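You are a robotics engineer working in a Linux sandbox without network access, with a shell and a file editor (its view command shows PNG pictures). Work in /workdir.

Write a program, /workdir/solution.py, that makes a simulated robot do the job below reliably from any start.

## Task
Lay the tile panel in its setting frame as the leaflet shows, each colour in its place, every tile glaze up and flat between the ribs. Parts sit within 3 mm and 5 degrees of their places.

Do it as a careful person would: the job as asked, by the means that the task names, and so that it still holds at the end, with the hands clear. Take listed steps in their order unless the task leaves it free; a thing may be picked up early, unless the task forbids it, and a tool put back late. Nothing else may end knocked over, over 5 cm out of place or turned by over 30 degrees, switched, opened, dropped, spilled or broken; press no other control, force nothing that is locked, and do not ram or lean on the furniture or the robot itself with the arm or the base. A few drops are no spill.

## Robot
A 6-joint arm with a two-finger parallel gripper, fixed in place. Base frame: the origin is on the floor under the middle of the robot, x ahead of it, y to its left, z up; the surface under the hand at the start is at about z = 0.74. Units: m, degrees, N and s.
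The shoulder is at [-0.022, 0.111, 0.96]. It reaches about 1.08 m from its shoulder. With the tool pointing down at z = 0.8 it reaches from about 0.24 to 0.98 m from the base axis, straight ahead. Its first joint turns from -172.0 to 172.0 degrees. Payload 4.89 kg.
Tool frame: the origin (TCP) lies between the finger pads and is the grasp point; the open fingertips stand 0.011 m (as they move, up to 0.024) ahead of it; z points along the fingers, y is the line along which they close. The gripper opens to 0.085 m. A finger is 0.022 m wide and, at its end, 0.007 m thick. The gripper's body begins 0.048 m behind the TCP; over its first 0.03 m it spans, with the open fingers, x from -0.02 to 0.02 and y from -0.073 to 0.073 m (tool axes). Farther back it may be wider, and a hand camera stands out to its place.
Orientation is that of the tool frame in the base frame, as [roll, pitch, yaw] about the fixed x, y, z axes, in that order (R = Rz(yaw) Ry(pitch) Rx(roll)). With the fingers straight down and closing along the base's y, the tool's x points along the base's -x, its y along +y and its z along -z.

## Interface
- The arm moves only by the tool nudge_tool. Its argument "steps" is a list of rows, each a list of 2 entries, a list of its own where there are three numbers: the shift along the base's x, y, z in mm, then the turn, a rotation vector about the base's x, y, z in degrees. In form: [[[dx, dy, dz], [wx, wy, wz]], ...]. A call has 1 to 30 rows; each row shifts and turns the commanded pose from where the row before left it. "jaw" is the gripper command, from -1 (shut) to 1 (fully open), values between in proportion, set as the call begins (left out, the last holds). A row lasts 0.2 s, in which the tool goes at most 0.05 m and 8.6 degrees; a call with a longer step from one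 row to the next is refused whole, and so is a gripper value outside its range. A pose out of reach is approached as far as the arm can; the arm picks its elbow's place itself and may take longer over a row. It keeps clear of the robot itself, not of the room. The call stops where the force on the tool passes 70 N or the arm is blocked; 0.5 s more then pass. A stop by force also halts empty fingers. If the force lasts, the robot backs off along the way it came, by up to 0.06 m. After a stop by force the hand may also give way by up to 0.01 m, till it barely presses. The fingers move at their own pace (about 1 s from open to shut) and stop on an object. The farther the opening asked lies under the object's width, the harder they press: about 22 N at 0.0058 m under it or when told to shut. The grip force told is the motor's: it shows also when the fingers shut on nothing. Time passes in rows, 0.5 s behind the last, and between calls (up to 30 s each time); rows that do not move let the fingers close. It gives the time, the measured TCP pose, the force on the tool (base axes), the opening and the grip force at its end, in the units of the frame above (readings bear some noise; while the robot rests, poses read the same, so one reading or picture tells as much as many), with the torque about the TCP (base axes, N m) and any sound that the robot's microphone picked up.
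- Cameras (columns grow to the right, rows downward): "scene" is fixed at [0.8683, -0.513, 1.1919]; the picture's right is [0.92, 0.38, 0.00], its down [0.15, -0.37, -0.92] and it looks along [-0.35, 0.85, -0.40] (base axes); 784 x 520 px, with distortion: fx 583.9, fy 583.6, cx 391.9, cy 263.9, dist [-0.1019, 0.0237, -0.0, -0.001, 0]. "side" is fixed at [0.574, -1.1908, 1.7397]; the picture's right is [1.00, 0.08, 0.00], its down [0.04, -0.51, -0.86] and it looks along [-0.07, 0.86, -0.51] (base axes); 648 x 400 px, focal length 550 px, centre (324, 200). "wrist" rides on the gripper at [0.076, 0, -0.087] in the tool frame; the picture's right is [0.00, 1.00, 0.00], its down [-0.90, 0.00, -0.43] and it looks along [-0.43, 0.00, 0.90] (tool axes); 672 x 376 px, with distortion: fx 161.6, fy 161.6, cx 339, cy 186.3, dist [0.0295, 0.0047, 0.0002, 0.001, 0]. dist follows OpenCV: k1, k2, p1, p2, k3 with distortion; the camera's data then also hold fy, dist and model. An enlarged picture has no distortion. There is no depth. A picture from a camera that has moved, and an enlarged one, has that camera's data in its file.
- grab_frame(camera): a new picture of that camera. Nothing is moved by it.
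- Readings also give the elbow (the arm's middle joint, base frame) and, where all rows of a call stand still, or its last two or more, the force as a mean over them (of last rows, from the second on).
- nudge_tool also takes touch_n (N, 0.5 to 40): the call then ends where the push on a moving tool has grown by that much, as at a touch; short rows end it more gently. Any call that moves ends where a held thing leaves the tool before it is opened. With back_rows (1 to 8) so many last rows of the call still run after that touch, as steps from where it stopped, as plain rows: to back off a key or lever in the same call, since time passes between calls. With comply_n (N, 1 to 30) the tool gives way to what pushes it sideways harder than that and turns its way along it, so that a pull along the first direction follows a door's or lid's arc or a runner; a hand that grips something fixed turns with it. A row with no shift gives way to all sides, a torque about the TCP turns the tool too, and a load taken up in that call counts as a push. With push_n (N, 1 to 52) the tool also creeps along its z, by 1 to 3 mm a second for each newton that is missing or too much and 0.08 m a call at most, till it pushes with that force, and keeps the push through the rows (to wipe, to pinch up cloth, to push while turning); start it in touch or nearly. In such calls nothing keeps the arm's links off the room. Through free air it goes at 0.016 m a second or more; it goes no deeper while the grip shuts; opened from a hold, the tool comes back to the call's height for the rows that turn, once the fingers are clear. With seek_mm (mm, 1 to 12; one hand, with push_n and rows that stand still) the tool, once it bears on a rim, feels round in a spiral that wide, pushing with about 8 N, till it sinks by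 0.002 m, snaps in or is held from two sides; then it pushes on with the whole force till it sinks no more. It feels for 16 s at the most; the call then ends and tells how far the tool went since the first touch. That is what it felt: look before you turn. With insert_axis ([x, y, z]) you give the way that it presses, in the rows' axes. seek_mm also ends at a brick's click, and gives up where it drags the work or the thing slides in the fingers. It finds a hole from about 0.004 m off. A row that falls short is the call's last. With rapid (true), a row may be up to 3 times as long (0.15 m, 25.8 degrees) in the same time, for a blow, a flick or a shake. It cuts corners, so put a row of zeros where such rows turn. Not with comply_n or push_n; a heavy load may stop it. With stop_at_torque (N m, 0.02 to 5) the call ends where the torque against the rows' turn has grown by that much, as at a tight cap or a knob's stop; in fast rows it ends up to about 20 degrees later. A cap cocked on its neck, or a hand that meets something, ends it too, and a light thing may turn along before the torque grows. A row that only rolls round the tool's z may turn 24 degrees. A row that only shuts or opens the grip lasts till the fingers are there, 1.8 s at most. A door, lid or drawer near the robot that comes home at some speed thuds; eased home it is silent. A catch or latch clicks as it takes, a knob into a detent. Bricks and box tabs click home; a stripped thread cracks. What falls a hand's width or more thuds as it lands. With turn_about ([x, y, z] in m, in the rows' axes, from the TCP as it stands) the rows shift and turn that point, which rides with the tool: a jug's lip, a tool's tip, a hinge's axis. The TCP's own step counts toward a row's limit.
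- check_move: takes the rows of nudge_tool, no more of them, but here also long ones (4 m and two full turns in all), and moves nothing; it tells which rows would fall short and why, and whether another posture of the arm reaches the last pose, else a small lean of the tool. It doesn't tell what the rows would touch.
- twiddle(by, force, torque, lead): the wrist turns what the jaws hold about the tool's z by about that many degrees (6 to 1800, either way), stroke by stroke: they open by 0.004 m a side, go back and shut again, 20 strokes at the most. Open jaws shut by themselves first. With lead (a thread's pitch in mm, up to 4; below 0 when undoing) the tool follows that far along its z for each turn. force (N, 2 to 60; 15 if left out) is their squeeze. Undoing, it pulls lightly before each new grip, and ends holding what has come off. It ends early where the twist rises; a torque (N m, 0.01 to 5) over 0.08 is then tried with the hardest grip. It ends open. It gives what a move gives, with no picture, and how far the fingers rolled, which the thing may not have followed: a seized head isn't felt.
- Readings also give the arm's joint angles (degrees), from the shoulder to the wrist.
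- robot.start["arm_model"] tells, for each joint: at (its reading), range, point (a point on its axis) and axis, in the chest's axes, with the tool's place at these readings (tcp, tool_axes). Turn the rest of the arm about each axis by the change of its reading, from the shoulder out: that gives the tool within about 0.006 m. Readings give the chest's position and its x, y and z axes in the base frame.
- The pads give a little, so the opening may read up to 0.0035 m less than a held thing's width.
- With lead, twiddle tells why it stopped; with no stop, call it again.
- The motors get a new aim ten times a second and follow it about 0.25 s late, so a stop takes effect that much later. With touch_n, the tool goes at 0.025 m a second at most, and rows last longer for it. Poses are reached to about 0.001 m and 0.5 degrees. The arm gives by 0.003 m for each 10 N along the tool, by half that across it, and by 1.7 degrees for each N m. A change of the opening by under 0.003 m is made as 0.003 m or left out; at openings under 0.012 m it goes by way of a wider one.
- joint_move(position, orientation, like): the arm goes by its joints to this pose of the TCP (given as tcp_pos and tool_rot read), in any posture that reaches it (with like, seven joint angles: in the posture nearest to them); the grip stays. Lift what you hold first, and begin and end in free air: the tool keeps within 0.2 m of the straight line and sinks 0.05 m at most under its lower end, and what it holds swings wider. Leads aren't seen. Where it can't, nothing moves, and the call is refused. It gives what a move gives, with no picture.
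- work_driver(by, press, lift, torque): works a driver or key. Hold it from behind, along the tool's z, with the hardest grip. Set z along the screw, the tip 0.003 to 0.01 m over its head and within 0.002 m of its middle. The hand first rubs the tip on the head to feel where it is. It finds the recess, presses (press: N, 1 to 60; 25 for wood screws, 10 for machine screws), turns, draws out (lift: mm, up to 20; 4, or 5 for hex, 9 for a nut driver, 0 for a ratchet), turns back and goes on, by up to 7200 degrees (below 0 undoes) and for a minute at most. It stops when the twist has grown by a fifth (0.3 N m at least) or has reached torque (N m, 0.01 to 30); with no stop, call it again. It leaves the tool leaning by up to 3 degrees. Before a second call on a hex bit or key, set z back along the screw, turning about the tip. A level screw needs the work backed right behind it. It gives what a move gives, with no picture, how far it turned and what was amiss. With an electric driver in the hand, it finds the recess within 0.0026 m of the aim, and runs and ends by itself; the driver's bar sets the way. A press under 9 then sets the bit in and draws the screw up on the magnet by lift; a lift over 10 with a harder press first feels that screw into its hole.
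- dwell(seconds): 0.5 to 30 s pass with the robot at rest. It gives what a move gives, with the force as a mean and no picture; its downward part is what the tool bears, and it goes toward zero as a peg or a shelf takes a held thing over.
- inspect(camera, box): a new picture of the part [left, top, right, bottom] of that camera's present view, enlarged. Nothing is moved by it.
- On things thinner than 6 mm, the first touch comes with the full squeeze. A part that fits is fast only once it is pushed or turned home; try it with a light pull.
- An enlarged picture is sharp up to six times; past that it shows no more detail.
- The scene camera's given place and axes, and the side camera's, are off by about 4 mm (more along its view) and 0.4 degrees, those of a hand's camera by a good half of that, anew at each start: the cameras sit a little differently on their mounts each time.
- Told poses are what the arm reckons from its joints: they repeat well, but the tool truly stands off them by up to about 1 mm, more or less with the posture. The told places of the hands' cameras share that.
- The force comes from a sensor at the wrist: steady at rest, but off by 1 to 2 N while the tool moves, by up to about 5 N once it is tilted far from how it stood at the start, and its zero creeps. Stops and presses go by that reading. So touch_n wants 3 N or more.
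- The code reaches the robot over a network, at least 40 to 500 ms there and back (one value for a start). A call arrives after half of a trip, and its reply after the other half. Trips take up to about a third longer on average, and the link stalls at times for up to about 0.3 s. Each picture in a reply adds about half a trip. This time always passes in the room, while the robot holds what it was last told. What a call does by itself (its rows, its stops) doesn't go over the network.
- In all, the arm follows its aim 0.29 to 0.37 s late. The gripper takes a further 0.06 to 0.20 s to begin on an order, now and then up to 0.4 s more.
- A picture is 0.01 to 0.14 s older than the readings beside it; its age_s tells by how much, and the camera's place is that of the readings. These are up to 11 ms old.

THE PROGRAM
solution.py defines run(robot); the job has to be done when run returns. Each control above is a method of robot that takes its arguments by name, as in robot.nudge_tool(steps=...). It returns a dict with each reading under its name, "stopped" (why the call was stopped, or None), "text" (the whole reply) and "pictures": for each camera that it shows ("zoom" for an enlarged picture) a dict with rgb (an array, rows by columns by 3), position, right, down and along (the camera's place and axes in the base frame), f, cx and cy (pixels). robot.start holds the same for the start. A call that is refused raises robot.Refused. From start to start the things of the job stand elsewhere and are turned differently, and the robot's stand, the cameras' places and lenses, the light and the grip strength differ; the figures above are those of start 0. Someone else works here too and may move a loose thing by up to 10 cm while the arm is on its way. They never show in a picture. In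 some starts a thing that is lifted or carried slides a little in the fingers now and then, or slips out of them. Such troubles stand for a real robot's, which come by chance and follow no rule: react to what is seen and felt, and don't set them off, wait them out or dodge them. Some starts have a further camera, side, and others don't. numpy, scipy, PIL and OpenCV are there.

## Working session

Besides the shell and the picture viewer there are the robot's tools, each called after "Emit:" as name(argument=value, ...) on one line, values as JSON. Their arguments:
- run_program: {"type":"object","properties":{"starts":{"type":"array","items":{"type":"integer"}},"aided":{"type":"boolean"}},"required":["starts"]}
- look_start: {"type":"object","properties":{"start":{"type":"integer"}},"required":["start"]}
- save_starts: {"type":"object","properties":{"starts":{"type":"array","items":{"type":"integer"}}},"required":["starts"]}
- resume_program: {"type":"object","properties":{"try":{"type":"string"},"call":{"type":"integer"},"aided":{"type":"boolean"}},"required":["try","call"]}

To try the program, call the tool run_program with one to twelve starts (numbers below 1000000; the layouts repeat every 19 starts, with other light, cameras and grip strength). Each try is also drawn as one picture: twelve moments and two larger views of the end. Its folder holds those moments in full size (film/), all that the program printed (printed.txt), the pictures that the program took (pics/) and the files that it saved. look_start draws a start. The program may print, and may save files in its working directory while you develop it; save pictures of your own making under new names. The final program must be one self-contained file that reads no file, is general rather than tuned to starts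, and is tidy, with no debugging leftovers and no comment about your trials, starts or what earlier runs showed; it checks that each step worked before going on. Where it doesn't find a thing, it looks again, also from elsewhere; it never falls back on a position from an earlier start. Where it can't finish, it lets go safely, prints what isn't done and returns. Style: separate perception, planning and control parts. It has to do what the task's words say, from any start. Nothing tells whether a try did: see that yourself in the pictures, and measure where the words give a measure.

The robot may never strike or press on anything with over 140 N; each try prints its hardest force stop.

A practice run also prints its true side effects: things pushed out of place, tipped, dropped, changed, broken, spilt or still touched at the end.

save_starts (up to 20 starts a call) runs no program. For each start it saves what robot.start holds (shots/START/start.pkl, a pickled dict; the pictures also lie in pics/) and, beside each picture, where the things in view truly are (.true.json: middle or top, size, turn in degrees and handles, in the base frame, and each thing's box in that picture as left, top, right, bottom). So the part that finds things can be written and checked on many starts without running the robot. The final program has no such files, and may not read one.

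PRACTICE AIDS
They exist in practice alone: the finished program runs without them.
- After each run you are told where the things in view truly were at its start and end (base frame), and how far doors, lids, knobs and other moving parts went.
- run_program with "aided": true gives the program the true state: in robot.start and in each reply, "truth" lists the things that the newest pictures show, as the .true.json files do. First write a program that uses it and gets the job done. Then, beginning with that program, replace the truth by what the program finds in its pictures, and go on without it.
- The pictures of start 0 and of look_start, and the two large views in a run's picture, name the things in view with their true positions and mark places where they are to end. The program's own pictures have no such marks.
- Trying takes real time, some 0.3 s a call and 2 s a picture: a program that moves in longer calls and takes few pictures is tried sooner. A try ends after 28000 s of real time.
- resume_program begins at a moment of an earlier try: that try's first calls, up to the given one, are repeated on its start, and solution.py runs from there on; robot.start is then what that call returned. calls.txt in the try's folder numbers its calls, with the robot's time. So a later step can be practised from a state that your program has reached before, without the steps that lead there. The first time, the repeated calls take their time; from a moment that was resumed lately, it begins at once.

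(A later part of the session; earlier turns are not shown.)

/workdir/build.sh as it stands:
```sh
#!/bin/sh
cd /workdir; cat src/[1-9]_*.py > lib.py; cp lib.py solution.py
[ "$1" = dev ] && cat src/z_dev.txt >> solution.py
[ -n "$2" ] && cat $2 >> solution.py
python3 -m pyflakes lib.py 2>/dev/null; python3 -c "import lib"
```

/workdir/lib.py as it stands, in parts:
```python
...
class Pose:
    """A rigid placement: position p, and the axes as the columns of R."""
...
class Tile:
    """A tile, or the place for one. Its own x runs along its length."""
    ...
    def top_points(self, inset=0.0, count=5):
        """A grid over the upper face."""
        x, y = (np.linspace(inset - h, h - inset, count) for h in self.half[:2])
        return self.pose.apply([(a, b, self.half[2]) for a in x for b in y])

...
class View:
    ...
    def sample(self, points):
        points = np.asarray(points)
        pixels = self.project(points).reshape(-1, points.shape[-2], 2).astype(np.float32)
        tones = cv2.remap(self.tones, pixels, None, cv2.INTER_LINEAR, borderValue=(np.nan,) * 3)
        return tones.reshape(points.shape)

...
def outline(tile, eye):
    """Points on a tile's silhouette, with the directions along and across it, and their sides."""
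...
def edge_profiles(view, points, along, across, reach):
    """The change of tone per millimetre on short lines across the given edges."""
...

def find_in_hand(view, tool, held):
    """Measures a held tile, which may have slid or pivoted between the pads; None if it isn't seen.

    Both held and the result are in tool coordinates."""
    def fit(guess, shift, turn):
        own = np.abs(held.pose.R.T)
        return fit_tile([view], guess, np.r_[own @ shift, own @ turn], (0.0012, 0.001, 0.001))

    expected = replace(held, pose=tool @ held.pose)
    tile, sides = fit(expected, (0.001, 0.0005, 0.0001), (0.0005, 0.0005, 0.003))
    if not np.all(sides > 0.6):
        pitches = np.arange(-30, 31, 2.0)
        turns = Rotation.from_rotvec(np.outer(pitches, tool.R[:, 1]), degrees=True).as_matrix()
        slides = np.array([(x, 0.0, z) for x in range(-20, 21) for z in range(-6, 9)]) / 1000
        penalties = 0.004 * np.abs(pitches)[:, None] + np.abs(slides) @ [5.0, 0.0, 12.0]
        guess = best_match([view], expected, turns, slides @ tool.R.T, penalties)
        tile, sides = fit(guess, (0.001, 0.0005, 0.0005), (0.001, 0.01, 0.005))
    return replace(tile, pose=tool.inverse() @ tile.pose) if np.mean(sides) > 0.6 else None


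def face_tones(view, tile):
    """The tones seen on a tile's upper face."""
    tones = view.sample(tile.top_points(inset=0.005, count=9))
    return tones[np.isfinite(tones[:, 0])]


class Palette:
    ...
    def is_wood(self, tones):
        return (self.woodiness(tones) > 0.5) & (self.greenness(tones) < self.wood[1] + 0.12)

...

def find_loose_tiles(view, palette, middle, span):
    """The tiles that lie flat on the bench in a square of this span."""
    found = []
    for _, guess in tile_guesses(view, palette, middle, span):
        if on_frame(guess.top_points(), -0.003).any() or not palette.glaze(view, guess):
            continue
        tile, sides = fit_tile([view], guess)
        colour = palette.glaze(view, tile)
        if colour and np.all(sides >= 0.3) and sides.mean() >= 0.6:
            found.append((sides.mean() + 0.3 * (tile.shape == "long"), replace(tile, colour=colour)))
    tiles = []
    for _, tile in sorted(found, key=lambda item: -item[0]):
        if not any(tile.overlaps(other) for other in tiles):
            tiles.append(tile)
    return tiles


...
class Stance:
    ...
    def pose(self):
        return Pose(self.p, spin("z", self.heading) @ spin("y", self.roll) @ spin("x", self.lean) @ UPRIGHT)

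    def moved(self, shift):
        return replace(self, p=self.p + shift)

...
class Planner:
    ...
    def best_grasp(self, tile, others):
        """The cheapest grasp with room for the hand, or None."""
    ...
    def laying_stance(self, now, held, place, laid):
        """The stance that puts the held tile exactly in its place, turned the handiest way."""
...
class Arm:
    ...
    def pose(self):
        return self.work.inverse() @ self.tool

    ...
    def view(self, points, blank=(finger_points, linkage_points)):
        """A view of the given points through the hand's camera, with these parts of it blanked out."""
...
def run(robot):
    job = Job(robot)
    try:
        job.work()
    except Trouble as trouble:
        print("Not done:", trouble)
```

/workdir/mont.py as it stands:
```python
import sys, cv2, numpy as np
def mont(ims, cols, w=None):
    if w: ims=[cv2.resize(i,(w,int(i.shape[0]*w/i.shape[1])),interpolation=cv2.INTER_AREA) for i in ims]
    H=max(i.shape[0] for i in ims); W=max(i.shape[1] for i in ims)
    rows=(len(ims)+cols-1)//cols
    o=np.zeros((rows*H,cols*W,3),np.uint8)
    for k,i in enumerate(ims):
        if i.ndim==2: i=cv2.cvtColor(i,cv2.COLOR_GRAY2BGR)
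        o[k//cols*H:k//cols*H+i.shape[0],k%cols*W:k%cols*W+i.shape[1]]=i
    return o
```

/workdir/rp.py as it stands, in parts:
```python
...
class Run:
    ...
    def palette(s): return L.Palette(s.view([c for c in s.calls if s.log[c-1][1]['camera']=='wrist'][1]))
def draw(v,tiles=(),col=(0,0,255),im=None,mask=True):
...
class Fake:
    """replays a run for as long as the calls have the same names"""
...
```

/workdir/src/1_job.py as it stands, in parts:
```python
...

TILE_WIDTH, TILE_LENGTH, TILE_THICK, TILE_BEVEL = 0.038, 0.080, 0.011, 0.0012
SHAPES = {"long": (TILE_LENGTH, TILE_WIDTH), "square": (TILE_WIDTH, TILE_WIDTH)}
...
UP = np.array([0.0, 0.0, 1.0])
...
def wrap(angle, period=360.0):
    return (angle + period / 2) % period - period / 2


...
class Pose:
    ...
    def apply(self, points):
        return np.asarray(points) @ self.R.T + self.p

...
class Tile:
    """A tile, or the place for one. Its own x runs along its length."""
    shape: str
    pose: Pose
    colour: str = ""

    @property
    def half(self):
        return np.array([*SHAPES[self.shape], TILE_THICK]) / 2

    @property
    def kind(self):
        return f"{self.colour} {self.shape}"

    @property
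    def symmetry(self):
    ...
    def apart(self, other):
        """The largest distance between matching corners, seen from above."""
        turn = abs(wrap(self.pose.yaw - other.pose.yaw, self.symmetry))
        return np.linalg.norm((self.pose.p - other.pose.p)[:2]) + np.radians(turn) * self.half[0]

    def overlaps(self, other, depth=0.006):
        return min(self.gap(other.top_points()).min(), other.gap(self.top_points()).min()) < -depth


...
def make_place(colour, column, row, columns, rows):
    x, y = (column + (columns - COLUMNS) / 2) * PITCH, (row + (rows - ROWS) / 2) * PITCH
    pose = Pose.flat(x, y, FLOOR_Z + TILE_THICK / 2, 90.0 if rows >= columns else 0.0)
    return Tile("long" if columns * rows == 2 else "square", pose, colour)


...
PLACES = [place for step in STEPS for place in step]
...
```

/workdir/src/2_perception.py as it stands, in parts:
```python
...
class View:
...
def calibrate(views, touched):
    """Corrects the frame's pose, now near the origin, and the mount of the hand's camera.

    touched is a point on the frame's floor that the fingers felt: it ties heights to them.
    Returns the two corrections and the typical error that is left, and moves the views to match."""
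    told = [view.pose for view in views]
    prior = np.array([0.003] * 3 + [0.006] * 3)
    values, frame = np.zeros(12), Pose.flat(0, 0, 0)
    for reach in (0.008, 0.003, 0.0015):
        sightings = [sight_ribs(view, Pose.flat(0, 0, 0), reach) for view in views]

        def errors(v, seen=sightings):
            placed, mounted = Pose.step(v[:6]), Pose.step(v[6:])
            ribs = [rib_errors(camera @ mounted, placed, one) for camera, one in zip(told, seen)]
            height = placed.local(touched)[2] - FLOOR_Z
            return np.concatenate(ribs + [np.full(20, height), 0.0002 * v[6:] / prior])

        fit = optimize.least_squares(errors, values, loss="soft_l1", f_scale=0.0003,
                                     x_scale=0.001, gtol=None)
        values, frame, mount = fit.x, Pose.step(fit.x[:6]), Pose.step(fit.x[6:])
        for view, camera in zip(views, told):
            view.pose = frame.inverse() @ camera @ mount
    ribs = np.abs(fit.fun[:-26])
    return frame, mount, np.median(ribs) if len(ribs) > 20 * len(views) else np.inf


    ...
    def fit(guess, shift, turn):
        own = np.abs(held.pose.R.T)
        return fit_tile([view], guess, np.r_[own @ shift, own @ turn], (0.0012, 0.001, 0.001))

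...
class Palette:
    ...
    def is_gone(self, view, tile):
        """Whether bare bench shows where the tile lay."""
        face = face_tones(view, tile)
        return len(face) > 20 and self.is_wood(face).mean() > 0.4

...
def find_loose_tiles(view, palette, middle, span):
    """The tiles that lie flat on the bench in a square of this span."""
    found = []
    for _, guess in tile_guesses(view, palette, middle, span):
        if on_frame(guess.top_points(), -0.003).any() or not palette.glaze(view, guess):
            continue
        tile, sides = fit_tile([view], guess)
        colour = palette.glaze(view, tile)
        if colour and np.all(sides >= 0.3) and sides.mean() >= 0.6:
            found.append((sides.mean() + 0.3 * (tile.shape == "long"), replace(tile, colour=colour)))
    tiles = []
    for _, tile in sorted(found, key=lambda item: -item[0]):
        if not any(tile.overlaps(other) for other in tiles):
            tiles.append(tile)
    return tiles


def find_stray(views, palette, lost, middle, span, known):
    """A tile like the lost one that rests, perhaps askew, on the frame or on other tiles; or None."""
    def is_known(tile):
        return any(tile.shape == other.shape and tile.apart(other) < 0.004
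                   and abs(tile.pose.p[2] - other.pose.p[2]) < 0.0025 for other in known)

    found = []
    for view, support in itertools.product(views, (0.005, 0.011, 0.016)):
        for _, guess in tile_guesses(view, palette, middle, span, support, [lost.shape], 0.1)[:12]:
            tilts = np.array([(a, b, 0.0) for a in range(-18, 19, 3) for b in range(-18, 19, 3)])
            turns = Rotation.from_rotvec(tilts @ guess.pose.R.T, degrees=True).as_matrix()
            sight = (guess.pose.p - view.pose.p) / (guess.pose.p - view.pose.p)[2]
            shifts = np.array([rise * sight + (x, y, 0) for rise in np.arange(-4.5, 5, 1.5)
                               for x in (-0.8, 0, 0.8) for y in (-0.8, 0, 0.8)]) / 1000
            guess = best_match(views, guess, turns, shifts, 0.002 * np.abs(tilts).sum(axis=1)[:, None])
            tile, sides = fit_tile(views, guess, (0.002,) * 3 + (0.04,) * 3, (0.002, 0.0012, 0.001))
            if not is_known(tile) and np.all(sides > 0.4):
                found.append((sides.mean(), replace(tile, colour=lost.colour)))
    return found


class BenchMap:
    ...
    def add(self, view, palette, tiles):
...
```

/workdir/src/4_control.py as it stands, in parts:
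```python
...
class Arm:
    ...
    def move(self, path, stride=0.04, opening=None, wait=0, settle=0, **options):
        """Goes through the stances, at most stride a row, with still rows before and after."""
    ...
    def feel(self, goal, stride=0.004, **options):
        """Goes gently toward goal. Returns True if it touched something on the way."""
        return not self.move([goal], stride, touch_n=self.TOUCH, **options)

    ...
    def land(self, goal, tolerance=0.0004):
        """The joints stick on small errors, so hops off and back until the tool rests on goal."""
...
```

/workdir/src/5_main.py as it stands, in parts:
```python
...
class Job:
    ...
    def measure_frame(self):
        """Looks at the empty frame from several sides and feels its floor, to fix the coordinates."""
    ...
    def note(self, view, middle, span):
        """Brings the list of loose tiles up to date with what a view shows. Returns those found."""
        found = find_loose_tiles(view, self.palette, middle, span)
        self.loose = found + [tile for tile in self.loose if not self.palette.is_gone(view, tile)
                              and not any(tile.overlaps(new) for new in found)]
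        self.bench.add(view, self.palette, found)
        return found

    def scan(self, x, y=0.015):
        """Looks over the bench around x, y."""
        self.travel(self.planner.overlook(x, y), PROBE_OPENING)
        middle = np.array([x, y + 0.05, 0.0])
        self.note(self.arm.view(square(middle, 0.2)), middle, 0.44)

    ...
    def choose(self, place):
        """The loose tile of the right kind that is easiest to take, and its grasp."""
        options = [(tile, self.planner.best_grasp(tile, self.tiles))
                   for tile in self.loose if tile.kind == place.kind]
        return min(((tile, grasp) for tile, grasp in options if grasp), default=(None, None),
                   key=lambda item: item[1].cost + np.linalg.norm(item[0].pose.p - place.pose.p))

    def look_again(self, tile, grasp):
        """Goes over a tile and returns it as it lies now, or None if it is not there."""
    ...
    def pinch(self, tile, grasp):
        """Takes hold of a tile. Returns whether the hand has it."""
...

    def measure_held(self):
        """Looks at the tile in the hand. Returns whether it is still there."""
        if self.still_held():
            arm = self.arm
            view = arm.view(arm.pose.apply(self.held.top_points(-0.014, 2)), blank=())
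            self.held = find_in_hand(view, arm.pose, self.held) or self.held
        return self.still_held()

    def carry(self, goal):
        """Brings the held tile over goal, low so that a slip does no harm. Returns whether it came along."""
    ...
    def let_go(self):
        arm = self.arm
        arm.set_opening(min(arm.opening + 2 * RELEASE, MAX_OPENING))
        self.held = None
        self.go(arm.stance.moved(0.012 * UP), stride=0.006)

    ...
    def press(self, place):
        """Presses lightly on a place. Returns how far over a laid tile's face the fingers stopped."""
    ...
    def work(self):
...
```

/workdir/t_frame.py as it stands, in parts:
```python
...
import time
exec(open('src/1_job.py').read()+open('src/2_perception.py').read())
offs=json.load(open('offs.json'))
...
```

View /workdir/runs/010_start0/film.png

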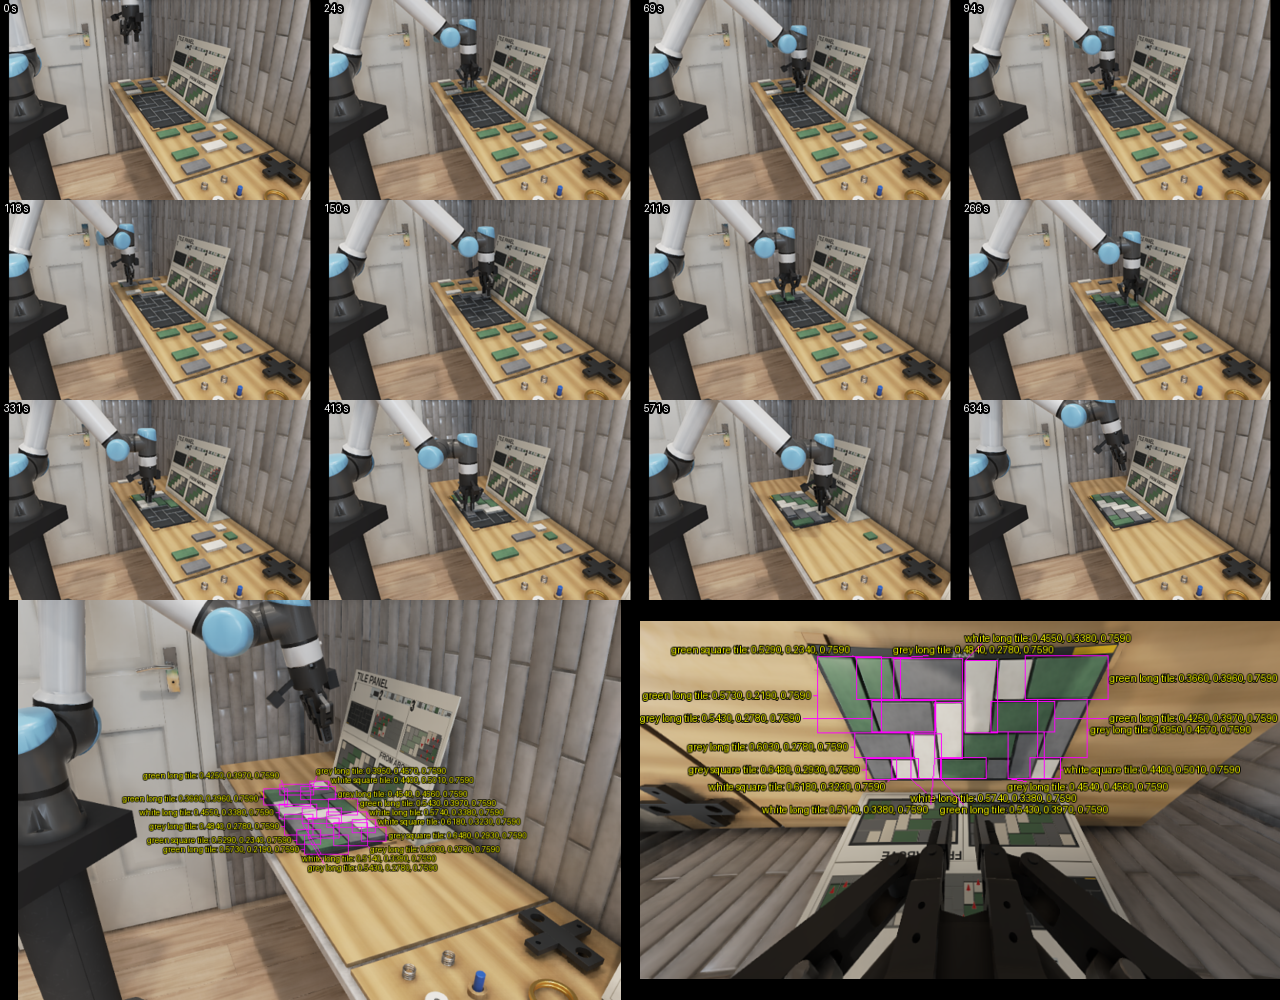

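```bash
cd /workdir; tail -n +30 runs/010_start0/log.txt | grep -v -E "look_again|STOP.*w1[78]" | sed -E 's/stopped in row [0-9]+: the force on the tool changed by as much as was ask(ed)?e?/touch/; s/measure_held/mh/; s/land \(.*\) ->/land/' | cut -c1-170
```

```text
  28 == fill (<white square -147.0,63.0,10.5 y90.0>)
  28 choose  -> (<white square -330.1,144.4,5.5 y90.0> G[-330.1,135.4,29.1 h-0.0] w38 o48 c0.7) 
  34 land 0.0002 [-329.7,144.3,29.2 h0.0]
  35 pinch  -> True at [-329.8,144.2,29.3 h0.1] w38.4 f21 held <white square -0.2,0.0,23.8 y-89.8 p0.0 r-179.9>
  38 mh  -> True at [-146.0,62.7,51.7 h0.0] w38.4 f22 held <white square 0.0,-0.0,23.9 y-89.8 p0.0 r-179.9>
  40 land 0.0004 [-147.3,63.3,39.9 h0.1]
  41 STOP touch at [-147.3,62.8,38.1 h0.0] goal [-147.0,63.1,34.7 h0.2] F[-0.6, 0.0, 1.0] w38.4
  46 press  -> -0.0001 
  46 == fill (<grey long -147.0,0.0,10.5 y90.0>)
  46 choose  -> (<grey long -292.3,55.2,5.5 y90.0> G[-292.3,55.2,29.1 h0.0] w38 o48 c0.0) 
  51 land 0.0004 [-291.5,54.3,29.5 h0.0]
  52 pinch  -> True at [-291.7,54.3,29.7 h0.0] w38.4 f22 held <grey long -0.2,0.0,24.2 y-180.0 p0.1 r179.9>
  55 mh  -> True at [-146.7,0.6,52.7 h0.0] w38.4 f22 held <grey long 0.2,-0.1,24.3 y180.0 p0.1 r179.9>
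  58 land 0.0003 [-147.1,0.5,40.2 h0.0]
  59 STOP touch at [-147.2,0.5,37.9 h0.1] goal [-147.1,0.3,35.1 h-0.0] F[-0.8, -0.2, 0.3] w38.4
  64 press  -> -0.0000 
  64 == fill (<grey long -105.0,42.0,10.5 y90.0>)
  64 choose  -> (<grey long -292.4,-54.3,5.5 y89.9> G[-292.4,-54.3,29.1 h-0.1] w38 o48 c0.0) 
  69 land 0.0003 [-291.8,-55.6,29.3 h0.0]
  70 pinch  -> True at [-291.8,-55.7,29.6 h0.0] w38.4 f22 held <grey long -0.1,0.0,24.1 y-180.0 p0.1 r-179.9>
  73 mh  -> True at [-105.4,42.7,52.6 h0.0] w38.4 f21 held <grey long 0.2,-0.1,24.2 y-179.9 p0.1 r-179.9>
  77 land 0.0005 [-105.4,42.7,39.9 h0.1]
  82 press  -> -0.0001 
  82 == fill (<grey square -63.0,63.0,10.5 y90.0>)
  82 choose  -> (<grey square -394.3,144.6,5.5 y-0.4> G[-394.3,144.6,29.1 h-0.4] w38 o48 c0.0) 
  87 land 0.0007 [-394.9,145.1,29.8 h0.1]
  88 pinch  -> True at [-394.9,145.0,30.0 h0.1] w38.4 f22 held <grey square 0.4,0.0,24.5 y-179.9 p-0.2 r180.0>
  91 mh  -> True at [-62.9,64.6,53.0 h0.1] w38.4 f21 held <grey square 1.3,-0.1,24.6 y-179.8 p-0.2 r180.0>
  95 land 0.0004 [-63.1,64.7,40.4 h0.3]
 100 press  -> 0.0001 
 100 == fill (<green long -126.0,-63.0,10.5 y0.0>)
 100 choose  -> (<green long -235.5,44.2,5.5 y83.2> G[-235.5,44.2,29.1 h-6.8] w38 o48 c0.0) 
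 105 land 0.0003 [-234.3,43.5,29.4 h-7.4]
 106 pinch  -> True at [-234.3,43.5,29.4 h-7.4] w38.4 f17 held <green long -0.0,-0.0,23.9 y179.7 p-0.1 r179.8>
 109 mh  -> True at [-126.1,-63.1,53.1 h-90.5] w38.4 f18 held <green long 0.2,-0.0,24.0 y179.9 p-0.1 r179.8>
 114 land 0.0003 [-126.1,-62.9,39.9 h-90.0]
 119 press  -> 0.0003 
 119 == fill (<green long -84.0,-21.0,10.5 y0.0>)
 119 choose  -> (<green long -358.0,-54.2,5.5 y89.9> G[-358.0,-54.2,29.1 h-0.1] w38 o48 c0.0) 
 126 land 0.0004 [-358.5,-56.0,29.0 h0.1]
 127 pinch  -> True at [-358.3,-56.0,29.1 h0.1] w38.4 f22 held <green long -0.4,-0.0,23.6 y-179.9 p0.1 r180.0>
 130 mh  -> True at [-83.6,-20.8,52.7 h89.8] w38.4 f21 held <green long -0.5,-0.1,23.7 y179.9 p0.1 r180.0>
 132 land 0.0003 [-83.7,-20.9,39.5 h89.8]
 137 press  -> 0.0002 
 137 == fill (<green long -42.0,21.0,10.5 y0.0>)
 137 choose  -> (<green long 226.1,54.5,5.5 y90.0> G[226.1,54.5,29.1 h-0.0] w38 o48 c0.0) 
 142 land 0.0005 [225.9,53.7,29.7 h0.1]
 143 pinch  -> True at [225.9,53.7,29.8 h0.1] w38.4 f22 held <green long -0.5,-0.0,24.3 y-180.0 p0.0 r180.0>
 146 mh  -> True at [-41.5,20.8,52.7 h89.8] w38.4 f22 held <green long -0.6,-0.1,24.3 y-180.0 p0.0 r180.0>
 148 land 0.0002 [-41.3,20.7,40.1 h89.8]
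 153 press  -> 0.0003 
 153 == fill (<green long 0.0,63.0,10.5 y0.0>)
 153 choose  -> (<green long 226.0,-55.4,5.5 y90.0> G[226.0,-55.4,29.1 h-0.0] w38 o48 c0.0) 
 158 land 0.0004 [225.7,-56.1,28.8 h0.1]
 159 pinch  -> True at [225.7,-56.1,29.0 h0.1] w38.4 f18 held <green long 0.0,-0.0,23.5 y-180.0 p-0.2 r-179.9>
 162 mh  -> True at [-0.1,63.3,51.9 h90.0] w38.4 f18 held <green long 0.1,-0.1,23.6 y-180.0 p-0.2 r-179.9>
 164 land 0.0003 [0.1,62.6,39.3 h90.0]
 169 press  -> -0.0001 
 169 == fill (<white square -63.0,-63.0,10.5 y90.0>)
 169 choose  -> (<white square -265.5,144.5,5.5 y0.3> G[-274.5,144.5,29.1 h-89.7] w38 o48 c1.7) 
 176 land 0.0006 [-275.2,145.7,28.8 h-90.0]
 177 pinch  -> True at [-275.2,145.8,28.9 h-90.0] w38.4 f22 held <white square -9.2,-0.0,23.4 y180.0 p-0.3 r179.9>
 180 mh  -> True at [-72.7,-63.2,51.6 h-90.0] w38.4 f21 held <white square -11.2,-0.2,26.0 y179.9 p0.3 r179.9>
 182 land 0.0003 [-73.9,-62.6,42.0 h-90.0]
 188 press  -> 0.0005 
 188 == fill (<white long -21.0,-42.0,10.5 y90.0>)
 188 choose  -> (<white long -226.7,-54.2,5.5 y90.1> G[-226.7,-54.2,29.1 h0.1] w38 o48 c0.0) 
 194 land 0.0006 [-226.5,-55.8,29.7 h0.0]
 195 pinch  -> True at [-226.3,-55.8,30.0 h0.0] w38.4 f21 held <white long -0.4,-0.0,24.5 y180.0 p0.2 r179.8>
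 198 mh  -> True at [-20.6,-41.8,53.1 h0.0] w38.4 f22 held <white long -0.7,-0.1,24.6 y180.0 p0.2 r179.8>
 200 land 0.0002 [-21.1,-42.4,40.2 h0.0]
 205 press  -> 0.0006 
 205 == fill (<white long 21.0,0.0,10.5 y90.0>)
 205 choose  -> (<white long 358.0,54.4,5.5 y90.1> G[358.0,54.4,29.1 h0.1] w38 o48 c0.0) 
 210 land 0.0005 [358.5,54.2,29.6 h0.0]
 211 pinch  -> True at [358.4,54.2,29.7 h0.0] w38.4 f17 held <white long 0.5,-0.0,24.2 y180.0 p-0.3 r180.0>
 214 mh  -> True at [20.6,0.4,53.0 h0.0] w38.4 f18 held <white long -0.1,-0.1,24.2 y180.0 p-0.3 r180.0>
 216 land 0.0004 [20.8,0.2,39.9 h0.0]
 221 press  -> 0.0003 
 221 == fill (<white long 63.0,42.0,10.5 y90.0>)
 221 choose  -> (<white long -423.9,-54.5,5.5 y90.0> G[-423.9,-54.5,29.1 h0.0] w38 o48 c0.0) 
 226 land 0.0004 [-424.0,-55.8,29.4 h-0.1]
 227 pinch  -> True at [-424.0,-55.9,29.5 h-0.1] w38.4 f21 held <white long -0.4,0.0,24.0 y179.9 p0.0 r-179.8>
 230 mh  -> True at [63.0,40.4,53.4 h-0.1] w38.4 f21 held <white long -0.2,-0.1,24.1 y179.9 p0.0 r-179.8>
 232 land 0.0002 [62.9,41.7,39.9 h-0.1]
 237 press  -> 0.0004 
 237 == fill (<grey long 42.0,-63.0,10.5 y0.0>)
 237 choose  -> (<grey long 423.8,-55.4,5.5 y90.0> G[423.8,-55.4,29.1 h0.0] w38 o48 c0.0) 
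 242 land 0.0005 [424.0,-56.2,29.2 h-0.1]
 243 pinch  -> True at [423.9,-56.2,29.4 h-0.1] w38.4 f21 held <grey long -0.5,-0.0,23.9 y179.9 p0.0 r-179.8>
 246 mh  -> True at [43.1,-63.0,51.8 h89.9] w38.4 f22 held <grey long -0.3,-0.1,23.9 y179.8 p0.0 r-179.8>
 249 land 0.0003 [42.3,-63.0,40.0 h89.9]
 254 press  -> 0.0004 
 254 == fill (<grey long 84.0,-21.0,10.5 y0.0>)
 254 choose  -> (<grey long -357.9,55.5,5.5 y89.9> G[-357.9,55.5,29.1 h-0.1] w38 o48 c0.0) 
 259 land 0.0003 [-357.9,54.0,29.2 h-0.2]
 260 pinch  -> True at [-358.0,54.1,29.3 h0.3] w38.4 f22 held <grey long -0.3,-0.0,23.8 y-179.7 p0.2 r179.9>
 263 mh  -> True at [83.5,-20.9,51.7 h-89.5] w38.4 f22 held <grey long 0.1,-0.0,23.9 y-179.7 p0.1 r179.9>
 265 STOP touch at [84.3,-21.2,39.6 h-89.9] goal [84.2,-21.0,39.7 h-89.7] F[-0.5, -0.2, 0.4] w38.4
 268 mh  -> True at [225.0,-29.7,52.3 h0.1] w38.4 f21 held <grey long -4.0,-0.1,25.5 y-179.8 p-3.3 r179.9>
 271 set_aside  -> None at [225.2,-29.4,43.8 h0.2] w44.9 f0 held None
 271 choose  -> (<grey long 225.2,-25.4,5.5 y90.0> G[225.2,-25.4,29.1 h0.0] w38 o48 c0.0) 
 276 land 0.0003 [225.1,-28.7,29.0 h0.2]
 277 pinch  -> True at [225.0,-28.8,29.2 h0.7] w38.4 f18 held <grey long -0.1,0.0,23.7 y-179.9 p-0.1 r-179.9>
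 280 mh  -> True at [85.2,-21.6,52.5 h89.9] w38.4 f17 held <grey long 0.2,-0.1,23.7 y-179.9 p-0.2 r-179.9>
 285 land 0.0005 [83.5,-20.9,40.0 h90.0]
 290 press  -> 0.0004 
 290 == fill (<grey long 126.0,21.0,10.5 y0.0>)
 290 choose  -> (None None) 
 293 scan (-0.2600) -> None 5 loose
 295 scan (-0.3800) -> None 5 loose
 297 scan (0.2600) -> None 5 loose
 299 scan (0.3800) -> None 5 loose
 299 survey () -> None 
      <white square 265.1,144.8,5.5 y-0.5>
      <grey long 292.0,54.6,5.5 y90.1>
      <green square 330.0,144.6,5.5 y-0.1>
      <green long 358.3,-54.9,5.5 y90.0>
      <grey square 411.1,140.1,5.5 y0.1>
 299 choose  -> (<grey long 292.0,54.6,5.5 y90.1> G[292.0,54.6,29.1 h0.1] w38 o48 c0.0) 
 303 land 0.0004 [291.7,54.5,29.1 h0.4]
 304 pinch  -> True at [291.8,54.5,29.2 h0.4] w38.4 f22 held <grey long 0.0,-0.0,23.7 y-179.7 p0.0 r-179.9>
 307 mh  -> True at [126.1,21.3,52.0 h-89.6] w38.4 f21 held <grey long 0.8,-0.1,23.8 y-179.8 p0.0 r-179.9>
 311 land 0.0004 [127.2,21.2,39.8 h-89.6]
 316 press  -> 0.0005 
 316 == fill (<green long 147.0,-42.0,10.5 y90.0>)
 316 choose  -> (<green long 358.3,-54.9,5.5 y90.0> G[358.3,-54.9,29.1 h0.0] w38 o48 c0.0) 
 321 land 0.0002 [357.9,-55.8,28.9 h0.1]
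 322 pinch  -> True at [357.8,-55.9,29.3 h0.1] w38.4 f22 held <green long 0.1,-0.0,23.8 y-179.9 p-0.1 r180.0>
 325 mh  -> True at [147.9,-41.9,51.9 h0.1] w38.4 f21 held <green long -0.1,-0.2,23.8 y-179.8 p-0.1 r180.0>
 327 land 0.0003 [146.9,-42.4,39.7 h0.1]
 332 press  -> 0.0005 
 332 == fill (<white square 105.0,63.0,10.5 y90.0>)
 332 choose  -> (<white square 265.1,144.8,5.5 y-0.5> G[271.8,144.8,29.1 h89.5] w38 o48 c3.0) 
 337 land 0.0004 [274.8,144.6,29.5 h89.9]
 338 pinch  -> True at [274.7,144.6,29.7 h89.9] w38.4 f21 held <white square -8.9,-0.0,24.2 y-0.0 p0.0 r-179.9>
 341 mh  -> True at [105.7,53.3,51.8 h-0.2] w38.4 f21 held <white square -9.0,-0.1,24.2 y-0.0 p0.0 r-179.9>
 345 land 0.0005 [105.0,53.6,40.5 h0.0]
 350 press  -> 0.0002 
 350 == fill (<green square 105.0,-63.0,10.5 y90.0>)
 350 choose  -> (<green square 330.0,144.6,5.5 y-0.1> G[330.0,144.6,29.1 h-0.1] w38 o48 c0.0) 
 355 land 0.0002 [330.3,144.2,28.9 h0.0]
 356 pinch  -> True at [330.2,143.3,29.5 h0.0] w38.4 f21 held <green square -0.8,0.0,24.0 y-90.0 p-0.3 r179.9>
 359 mh  -> True at [105.3,-64.0,52.3 h0.0] w38.4 f22 held <green square 0.4,-0.1,24.0 y-90.0 p-0.3 r179.9>
 364 land 0.0003 [104.5,-62.3,39.7 h0.0]
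 369 press  -> 0.0005 
 369 == fill (<grey square 147.0,63.0,10.5 y90.0>)
 369 choose  -> (<grey square 410.7,139.2,5.5 y90.6> G[410.7,139.2,29.1 h0.6] w38 o48 c0.0) 
 375 land 0.0004 [411.7,139.2,28.8 h0.7]
 376 pinch  -> True at [411.6,139.2,29.0 h0.7] w38.4 f22 held <grey square 0.2,0.0,23.5 y-90.0 p-0.1 r179.9>
 379 mh  -> True at [146.9,63.3,52.2 h0.1] w38.4 f21 held <grey square 0.2,-0.1,23.5 y-89.9 p-0.1 r179.8>
 381 land 0.0004 [147.2,63.0,39.8 h0.1]
 386 press  -> 0.0002 
```

```bash
cd /workdir
cp lib.py v/lib_010.py
cat > replay.py <<'EOF'
"""replay(run, hooks): runs lib against a recording; hooks = {function name: wrapper(f,*a)}"""
from rp import *
def replay(r,hooks,lib=L):
    fake=Fake(r); old={}
    for n,h in hooks.items():
        old[n]=getattr(lib,n); setattr(lib,n,lambda *a,h=h,f=old[n],**k:h(fake.n,f,*a,**k))
    try: lib.run(fake)
    except SystemExit as e: print(e)
    for n,f in old.items(): setattr(lib,n,f)
EOF
cat > t6.py <<'EOF'
from replay import *
from dataclasses import replace
r=Run(10); data=[]
def h(n,f,view,tool,held): data.append((n,tool.p,tool.R,held.shape,held.colour,held.pose.p,held.pose.R)); return f(view,tool,held)
def g(n,f,view,pal,mid,span):
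    o=f(view,pal,mid,span)
    for t in o:
        if abs(t.pose.p[0]-.292)<.02 and abs(t.pose.p[1]-.055)<.03:
            face=L.face_tones(view,t); around=view.sample(t.top_points(inset=-0.028,count=21)-[0,0,.011]); around=around[pal.is_wood(around)]
            print(n,t.kind,t.pose.p,np.median(face[:,0])-np.median(around[:,0]))
    return o
replay(r,{'find_in_hand':h,'find_loose_tiles':g}); pickle.dump(data,open('v/inhand10.pkl','wb'))
ims=[]
for n,p,R,shape,col,hp,hR in data:
    v=r.view(n,False); tool=L.Pose(p,R); t=L.Tile(shape,tool@L.Pose(hp,hR),col)
    pts,al,ac,sd=L.outline(t,v.pose.p); off,sl=L.edge_profiles(v,pts,al,ac,.0015); o=f'{n} {col[:5]:5} {shape[:2]}'
    d=(ac@R)
    for name,m in (('near',d[:,0]>.5),('far',d[:,0]<-.5),('L',d[:,1]<-.5),('R',d[:,1]>.5)):
        m=np.nanmedian(sl[m],0); i=sorted([j for j in range(1,len(m)-1) if m[j]>m[j-1] and m[j]>=m[j+1]],key=lambda j:-m[j])[:2]
        o+=f' |{name} '+' '.join(f'{off[j]*1e3:+.1f}:{m[j]:.2f}' for j in i)
    print(o); ims.append(draw(v,[t],(0,255,0))[:,200:480])
cv2.imwrite('v/a.jpg',mont(ims,7,240))
EOF
python3 t6.py
```

```text
26 grey long [0.292 0.055 0.005] -0.087592125
28 grey long [0.292 0.054 0.005] -0.074203014
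208 grey square [0.293 0.036 0.006] -0.12378597
297 grey long [0.292 0.055 0.005] -0.19122124
299 grey long [0.292 0.055 0.005] -0.15005302
301 grey long [0.292 0.054 0.006] -0.17298889
38 white sq |near -0.3:1.70 +1.0:0.03 |far -0.3:0.43 +1.0:0.02 |L -0.3:0.70 -1.2:0.42 |R -0.5:0.71 -1.2:0.61
55 grey  lo |near -0.6:0.86 +0.7:0.07 |far -0.5:0.85 +1.8:0.02 |L -0.0:0.69 -1.2:0.15 |R -0.0:0.83 -1.2:0.29
73 grey  lo |near -0.5:0.85 +0.7:0.07 |far +1.8:0.57 -0.5:0.54 |L -0.0:0.66 +1.2:0.03 |R -0.5:0.59 -1.2:0.34
91 grey  sq |near +0.1:0.97 -0.6:0.07 |far -0.8:0.98 +1.0:0.03 |L -0.3:0.91 -1.1:0.43 |R -0.5:0.81 -1.2:0.57
109 green lo |near -0.5:0.95 -1.5:0.12 |far -0.3:0.83 -1.1:0.25 |L -0.0:0.46 -1.2:0.39 |R -0.3:0.23 -1.2:0.20
130 green lo |near -0.6:1.13 +1.8:0.12 |far -0.2:0.29 +0.9:0.03 |L -0.0:0.55 -0.8:0.19 |R -0.2:0.76 -0.9:0.26
146 green lo |near -0.2:0.92 +1.2:0.02 |far -0.0:0.28 +1.0:0.04 |L +0.1:0.56 -0.6:0.25 |R -0.0:0.72 -0.8:0.26
162 green lo |near -0.3:0.95 +1.6:0.04 |far -0.3:0.31 +1.2:0.02 |L +0.1:1.14 -0.8:0.25 |R -0.2:0.54 -0.9:0.25
180 white sq |near -0.3:1.18 +0.7:0.04 |far -0.3:1.39 -1.1:0.08 |L -0.2:0.81 -1.4:0.43 |R -0.5:0.43 -0.8:0.43
198 white lo |near -0.6:1.59 +1.6:0.10 |far +0.1:0.89 +1.8:0.01 |L +0.1:1.33 -0.9:0.12 |R -0.0:0.92 -0.9:0.32
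214 white lo |near -0.8:1.57 +1.3:0.13 |far +0.3:1.00 -1.5:0.01 |L +0.1:1.48 -0.8:0.13 |R -0.0:1.00 -0.9:0.33
230 white lo |near -0.5:1.76 +1.0:0.08 |far -0.5:0.85 +1.8:0.26 |L -0.0:0.96 -1.1:0.12 |R -0.2:0.62 -1.1:0.34
246 grey  lo |near -0.0:1.10 +1.8:0.08 |far -0.3:0.53 +1.0:0.03 |L -0.0:0.42 -0.8:0.25 |R -0.2:0.51 -0.8:0.18
263 grey  lo |near -0.6:1.82 +0.6:0.06 |far -0.6:0.78 -1.2:0.20 |L -0.2:0.54 -1.4:0.34 |R -0.2:0.32 -1.2:0.19
268 grey  lo |near -1.2:0.18 +1.6:0.13 |far -0.2:0.67 +1.5:0.01 |L -0.2:0.42 -0.9:0.20 |R -0.3:0.36 -1.1:0.34
280 grey  lo |near -0.2:1.12 +1.8:0.04 |far -0.3:0.57 +1.5:0.03 |L -0.0:0.41 -0.8:0.24 |R -0.0:0.79 -0.8:0.22
307 grey  lo |near +0.1:1.68 +1.2:0.05 |far -0.9:0.38 +1.8:0.01 |L +0.1:0.47 -1.2:0.34 |R -0.2:0.70 -1.1:0.22
325 green lo |near -0.5:0.88 +1.8:0.14 |far -0.0:0.31 +1.5:0.03 |L +0.3:0.66 -0.6:0.16 |R -0.0:0.50 -0.9:0.29
341 white sq |near -0.5:1.90 +1.2:0.02 |far -0.0:0.66 +1.8:0.03 |L -0.0:0.71 -0.9:0.36 |R -1.1:0.43 -0.2:0.34
359 green sq |near +0.9:1.41 -1.4:0.03 |far -1.1:0.81 +1.3:0.02 |L -0.2:0.75 -0.9:0.37 |R -0.3:0.78 -1.1:0.52
379 grey  sq |near -0.3:1.07 +0.6:0.02 |far -0.2:0.80 -1.5:0.02 |L -0.2:0.48 -0.9:0.24 |R -1.1:0.52 -0.2:0.52
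```

View /workdir/v/a.jpg

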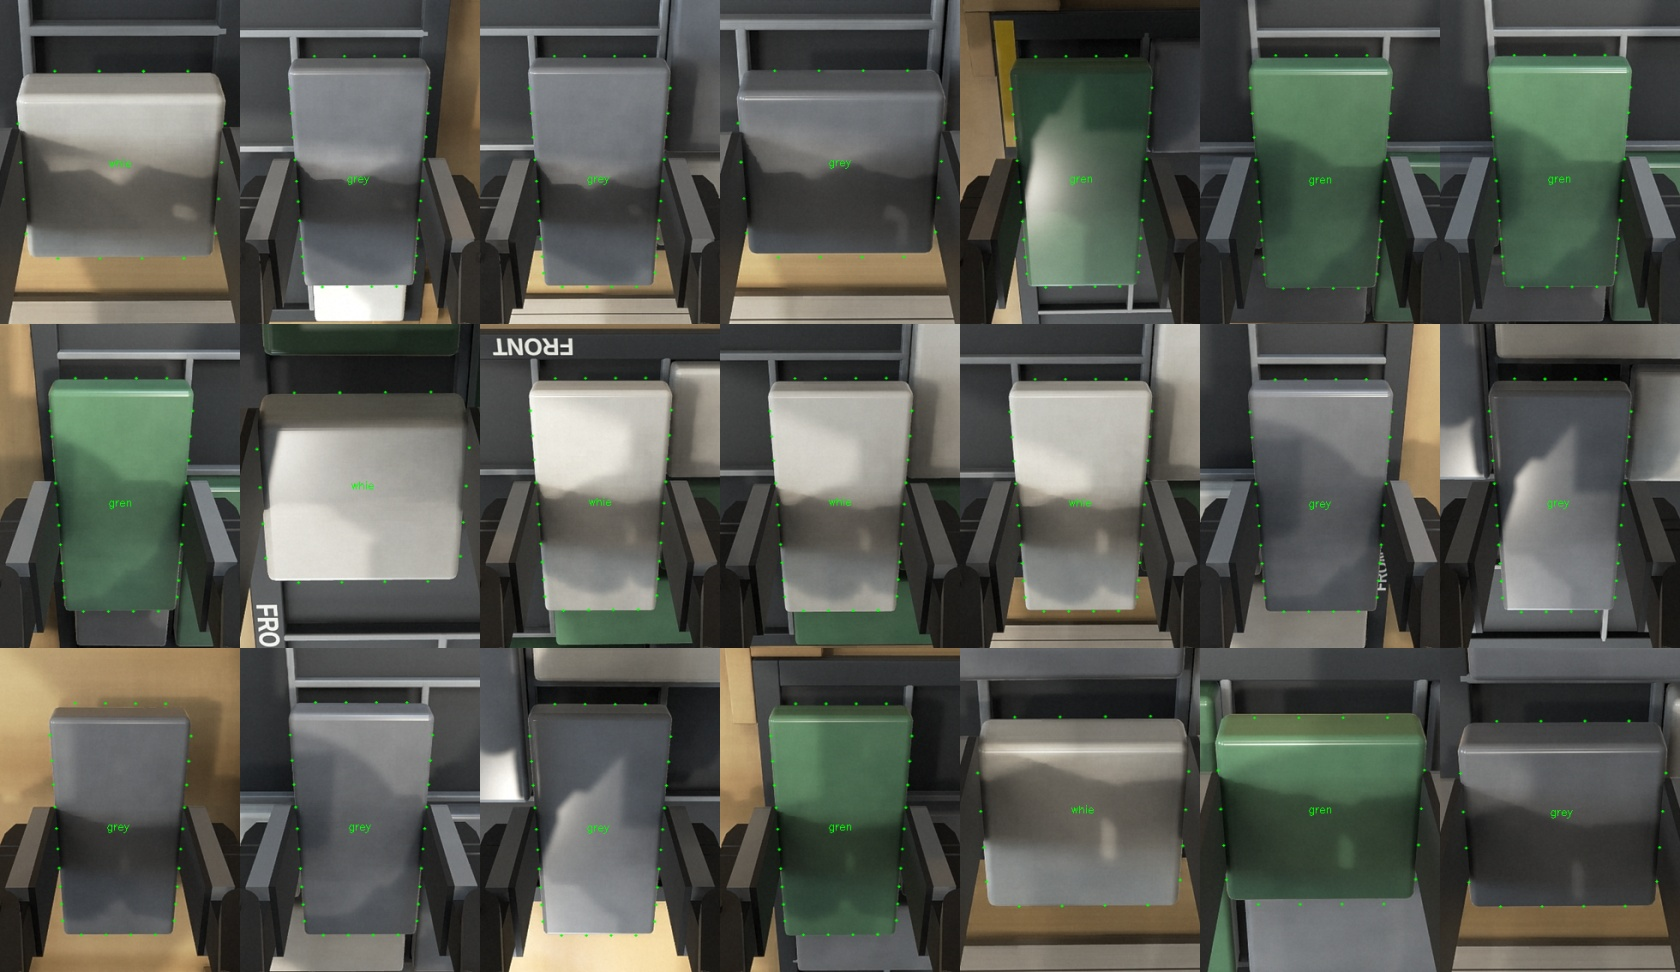

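```bash
cd /workdir; python3 - <<'EOF'
p='src/1_job.py'; s=open(p).read()
s=s.replace("0.011, 0.0012","0.011, 0.002")
s=s.replace('''    colour: str = ""

    @property
    def half''','''    votes: tuple = ()    # the colours it was seen to have, the newest first

    @property
    def colour(self):
        return max(self.votes, key=self.votes.count, default="")

    @property
    def half''')
s=s.replace('else "square", pose, colour)','else "square", pose, (colour,))')
open(p,'w').write(s)
p='src/2_perception.py'; s=open(p).read()
s=s.replace("replace(tile, colour=colour)","replace(tile, votes=(colour,))").replace("replace(tile, colour=lost.colour)","replace(tile, votes=lost.votes)")
s=s.replace('''            return np.concatenate(ribs + [np.full(20, height), 0.0002 * v[6:] / prior])''',
'''            level = np.repeat(0.2 * v[3:5], 20)
            return np.concatenate(ribs + [np.full(20, height), level, 0.0002 * v[6:] / prior])''')
s=s.replace("ribs = np.abs(fit.fun[:-26])","ribs = np.abs(fit.fun[:sum(len(indices) for indices, _ in sightings)])")
s=s.replace('''def find_stray(''','''def merge_tiles(known, found):
    """Brings known tiles up to date with those just found. A square may be half of a long tile."""
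    tiles = list(known)
    for new in found:
        rivals = [old for old in tiles if old.overlaps(new)]
        if new.shape == "square" and any(old.shape == "long" for old in rivals):
            continue
        same = [old for old in rivals if old.shape == new.shape and old.apart(new) < 0.008]
        tiles = [old for old in tiles if old not in rivals]
        tiles.append(replace(new, votes=new.votes + (same[0].votes if same else ())))
    return tiles


def find_stray(''')
open(p,'w').write(s)
p='src/5_main.py'; s=open(p).read()
s=s.replace('''        self.loose = found + [tile for tile in self.loose if not self.palette.is_gone(view, tile)
                              and not any(tile.overlaps(new) for new in found)]
        self.bench.add(view, self.palette, found)
        return found
''','''        before = self.loose
        self.loose = merge_tiles([tile for tile in before if not self.palette.is_gone(view, tile)], found)
        self.bench.add(view, self.palette, found)
        return [tile for tile in self.loose if tile not in before]
''')
open(p,'w').write(s)
EOF
cat > x_play.txt <<'EOF'
def _work(self):
    self.measure_frame(); self.scan(-0.26); self.scan(0.26); arm=self.arm
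    for place in [PLACES[i] for i in (1,6,11,4,12,18)]:
        tile,grasp=self.choose(place); seen=self.look_again(tile,grasp); grasp=self.planner.best_grasp(seen,self.tiles); self.pinch(seen,grasp)
        self.carry(self.planner.laying_stance(arm.stance,self.held,place,self.laid))
        goal=self.planner.laying_stance(arm.stance,self.held,place,self.laid)
        def rel(): 
            p=arm.pose@self.held.pose; return f"{((p.p-place.pose.p)*1e3).round(1)} yaw {wrap(p.yaw-place.pose.yaw,90):.1f} F {(np.array(arm.robot.last['wrist_force'])@arm.work.R).round(1)} {bool(arm.stopped)}"
        ready=goal.moved(0.0053*UP); arm.feel(ready); arm.land(ready); print(fmt(place),'h',round(goal.heading),'ready',rel())
        arm.view(arm.pose.apply(self.held.top_points(-0.014,2)))
        for k in range(5):
            arm.move([goal.moved((0.0045-0.0009*k)*UP)],settle=2); print('    down',rel())
        mid=goal.moved(0.0009*UP)
        for d in ((1,0,0),(-1,0,0),(0,1,0),(0,-1,0)):
            o=[]
            for s in (0.0008,0.0016,0.0024):
                arm.move([mid.moved(s*np.array(d))],settle=2); p=arm.pose@self.held.pose
                o.append(f"{(p.p-place.pose.p)@d*1e3:.1f}:{-(np.array(arm.robot.last['wrist_force'])@arm.work.R)@d:.1f}N")
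            print('    ',d,*o); arm.move([mid],settle=1)
        self.let_go(); print('   press',self.press(place)); self.laid.append(place)
Job.work=_work
EOF
./build.sh dev x_play.txt
```

```text
(no output)
```

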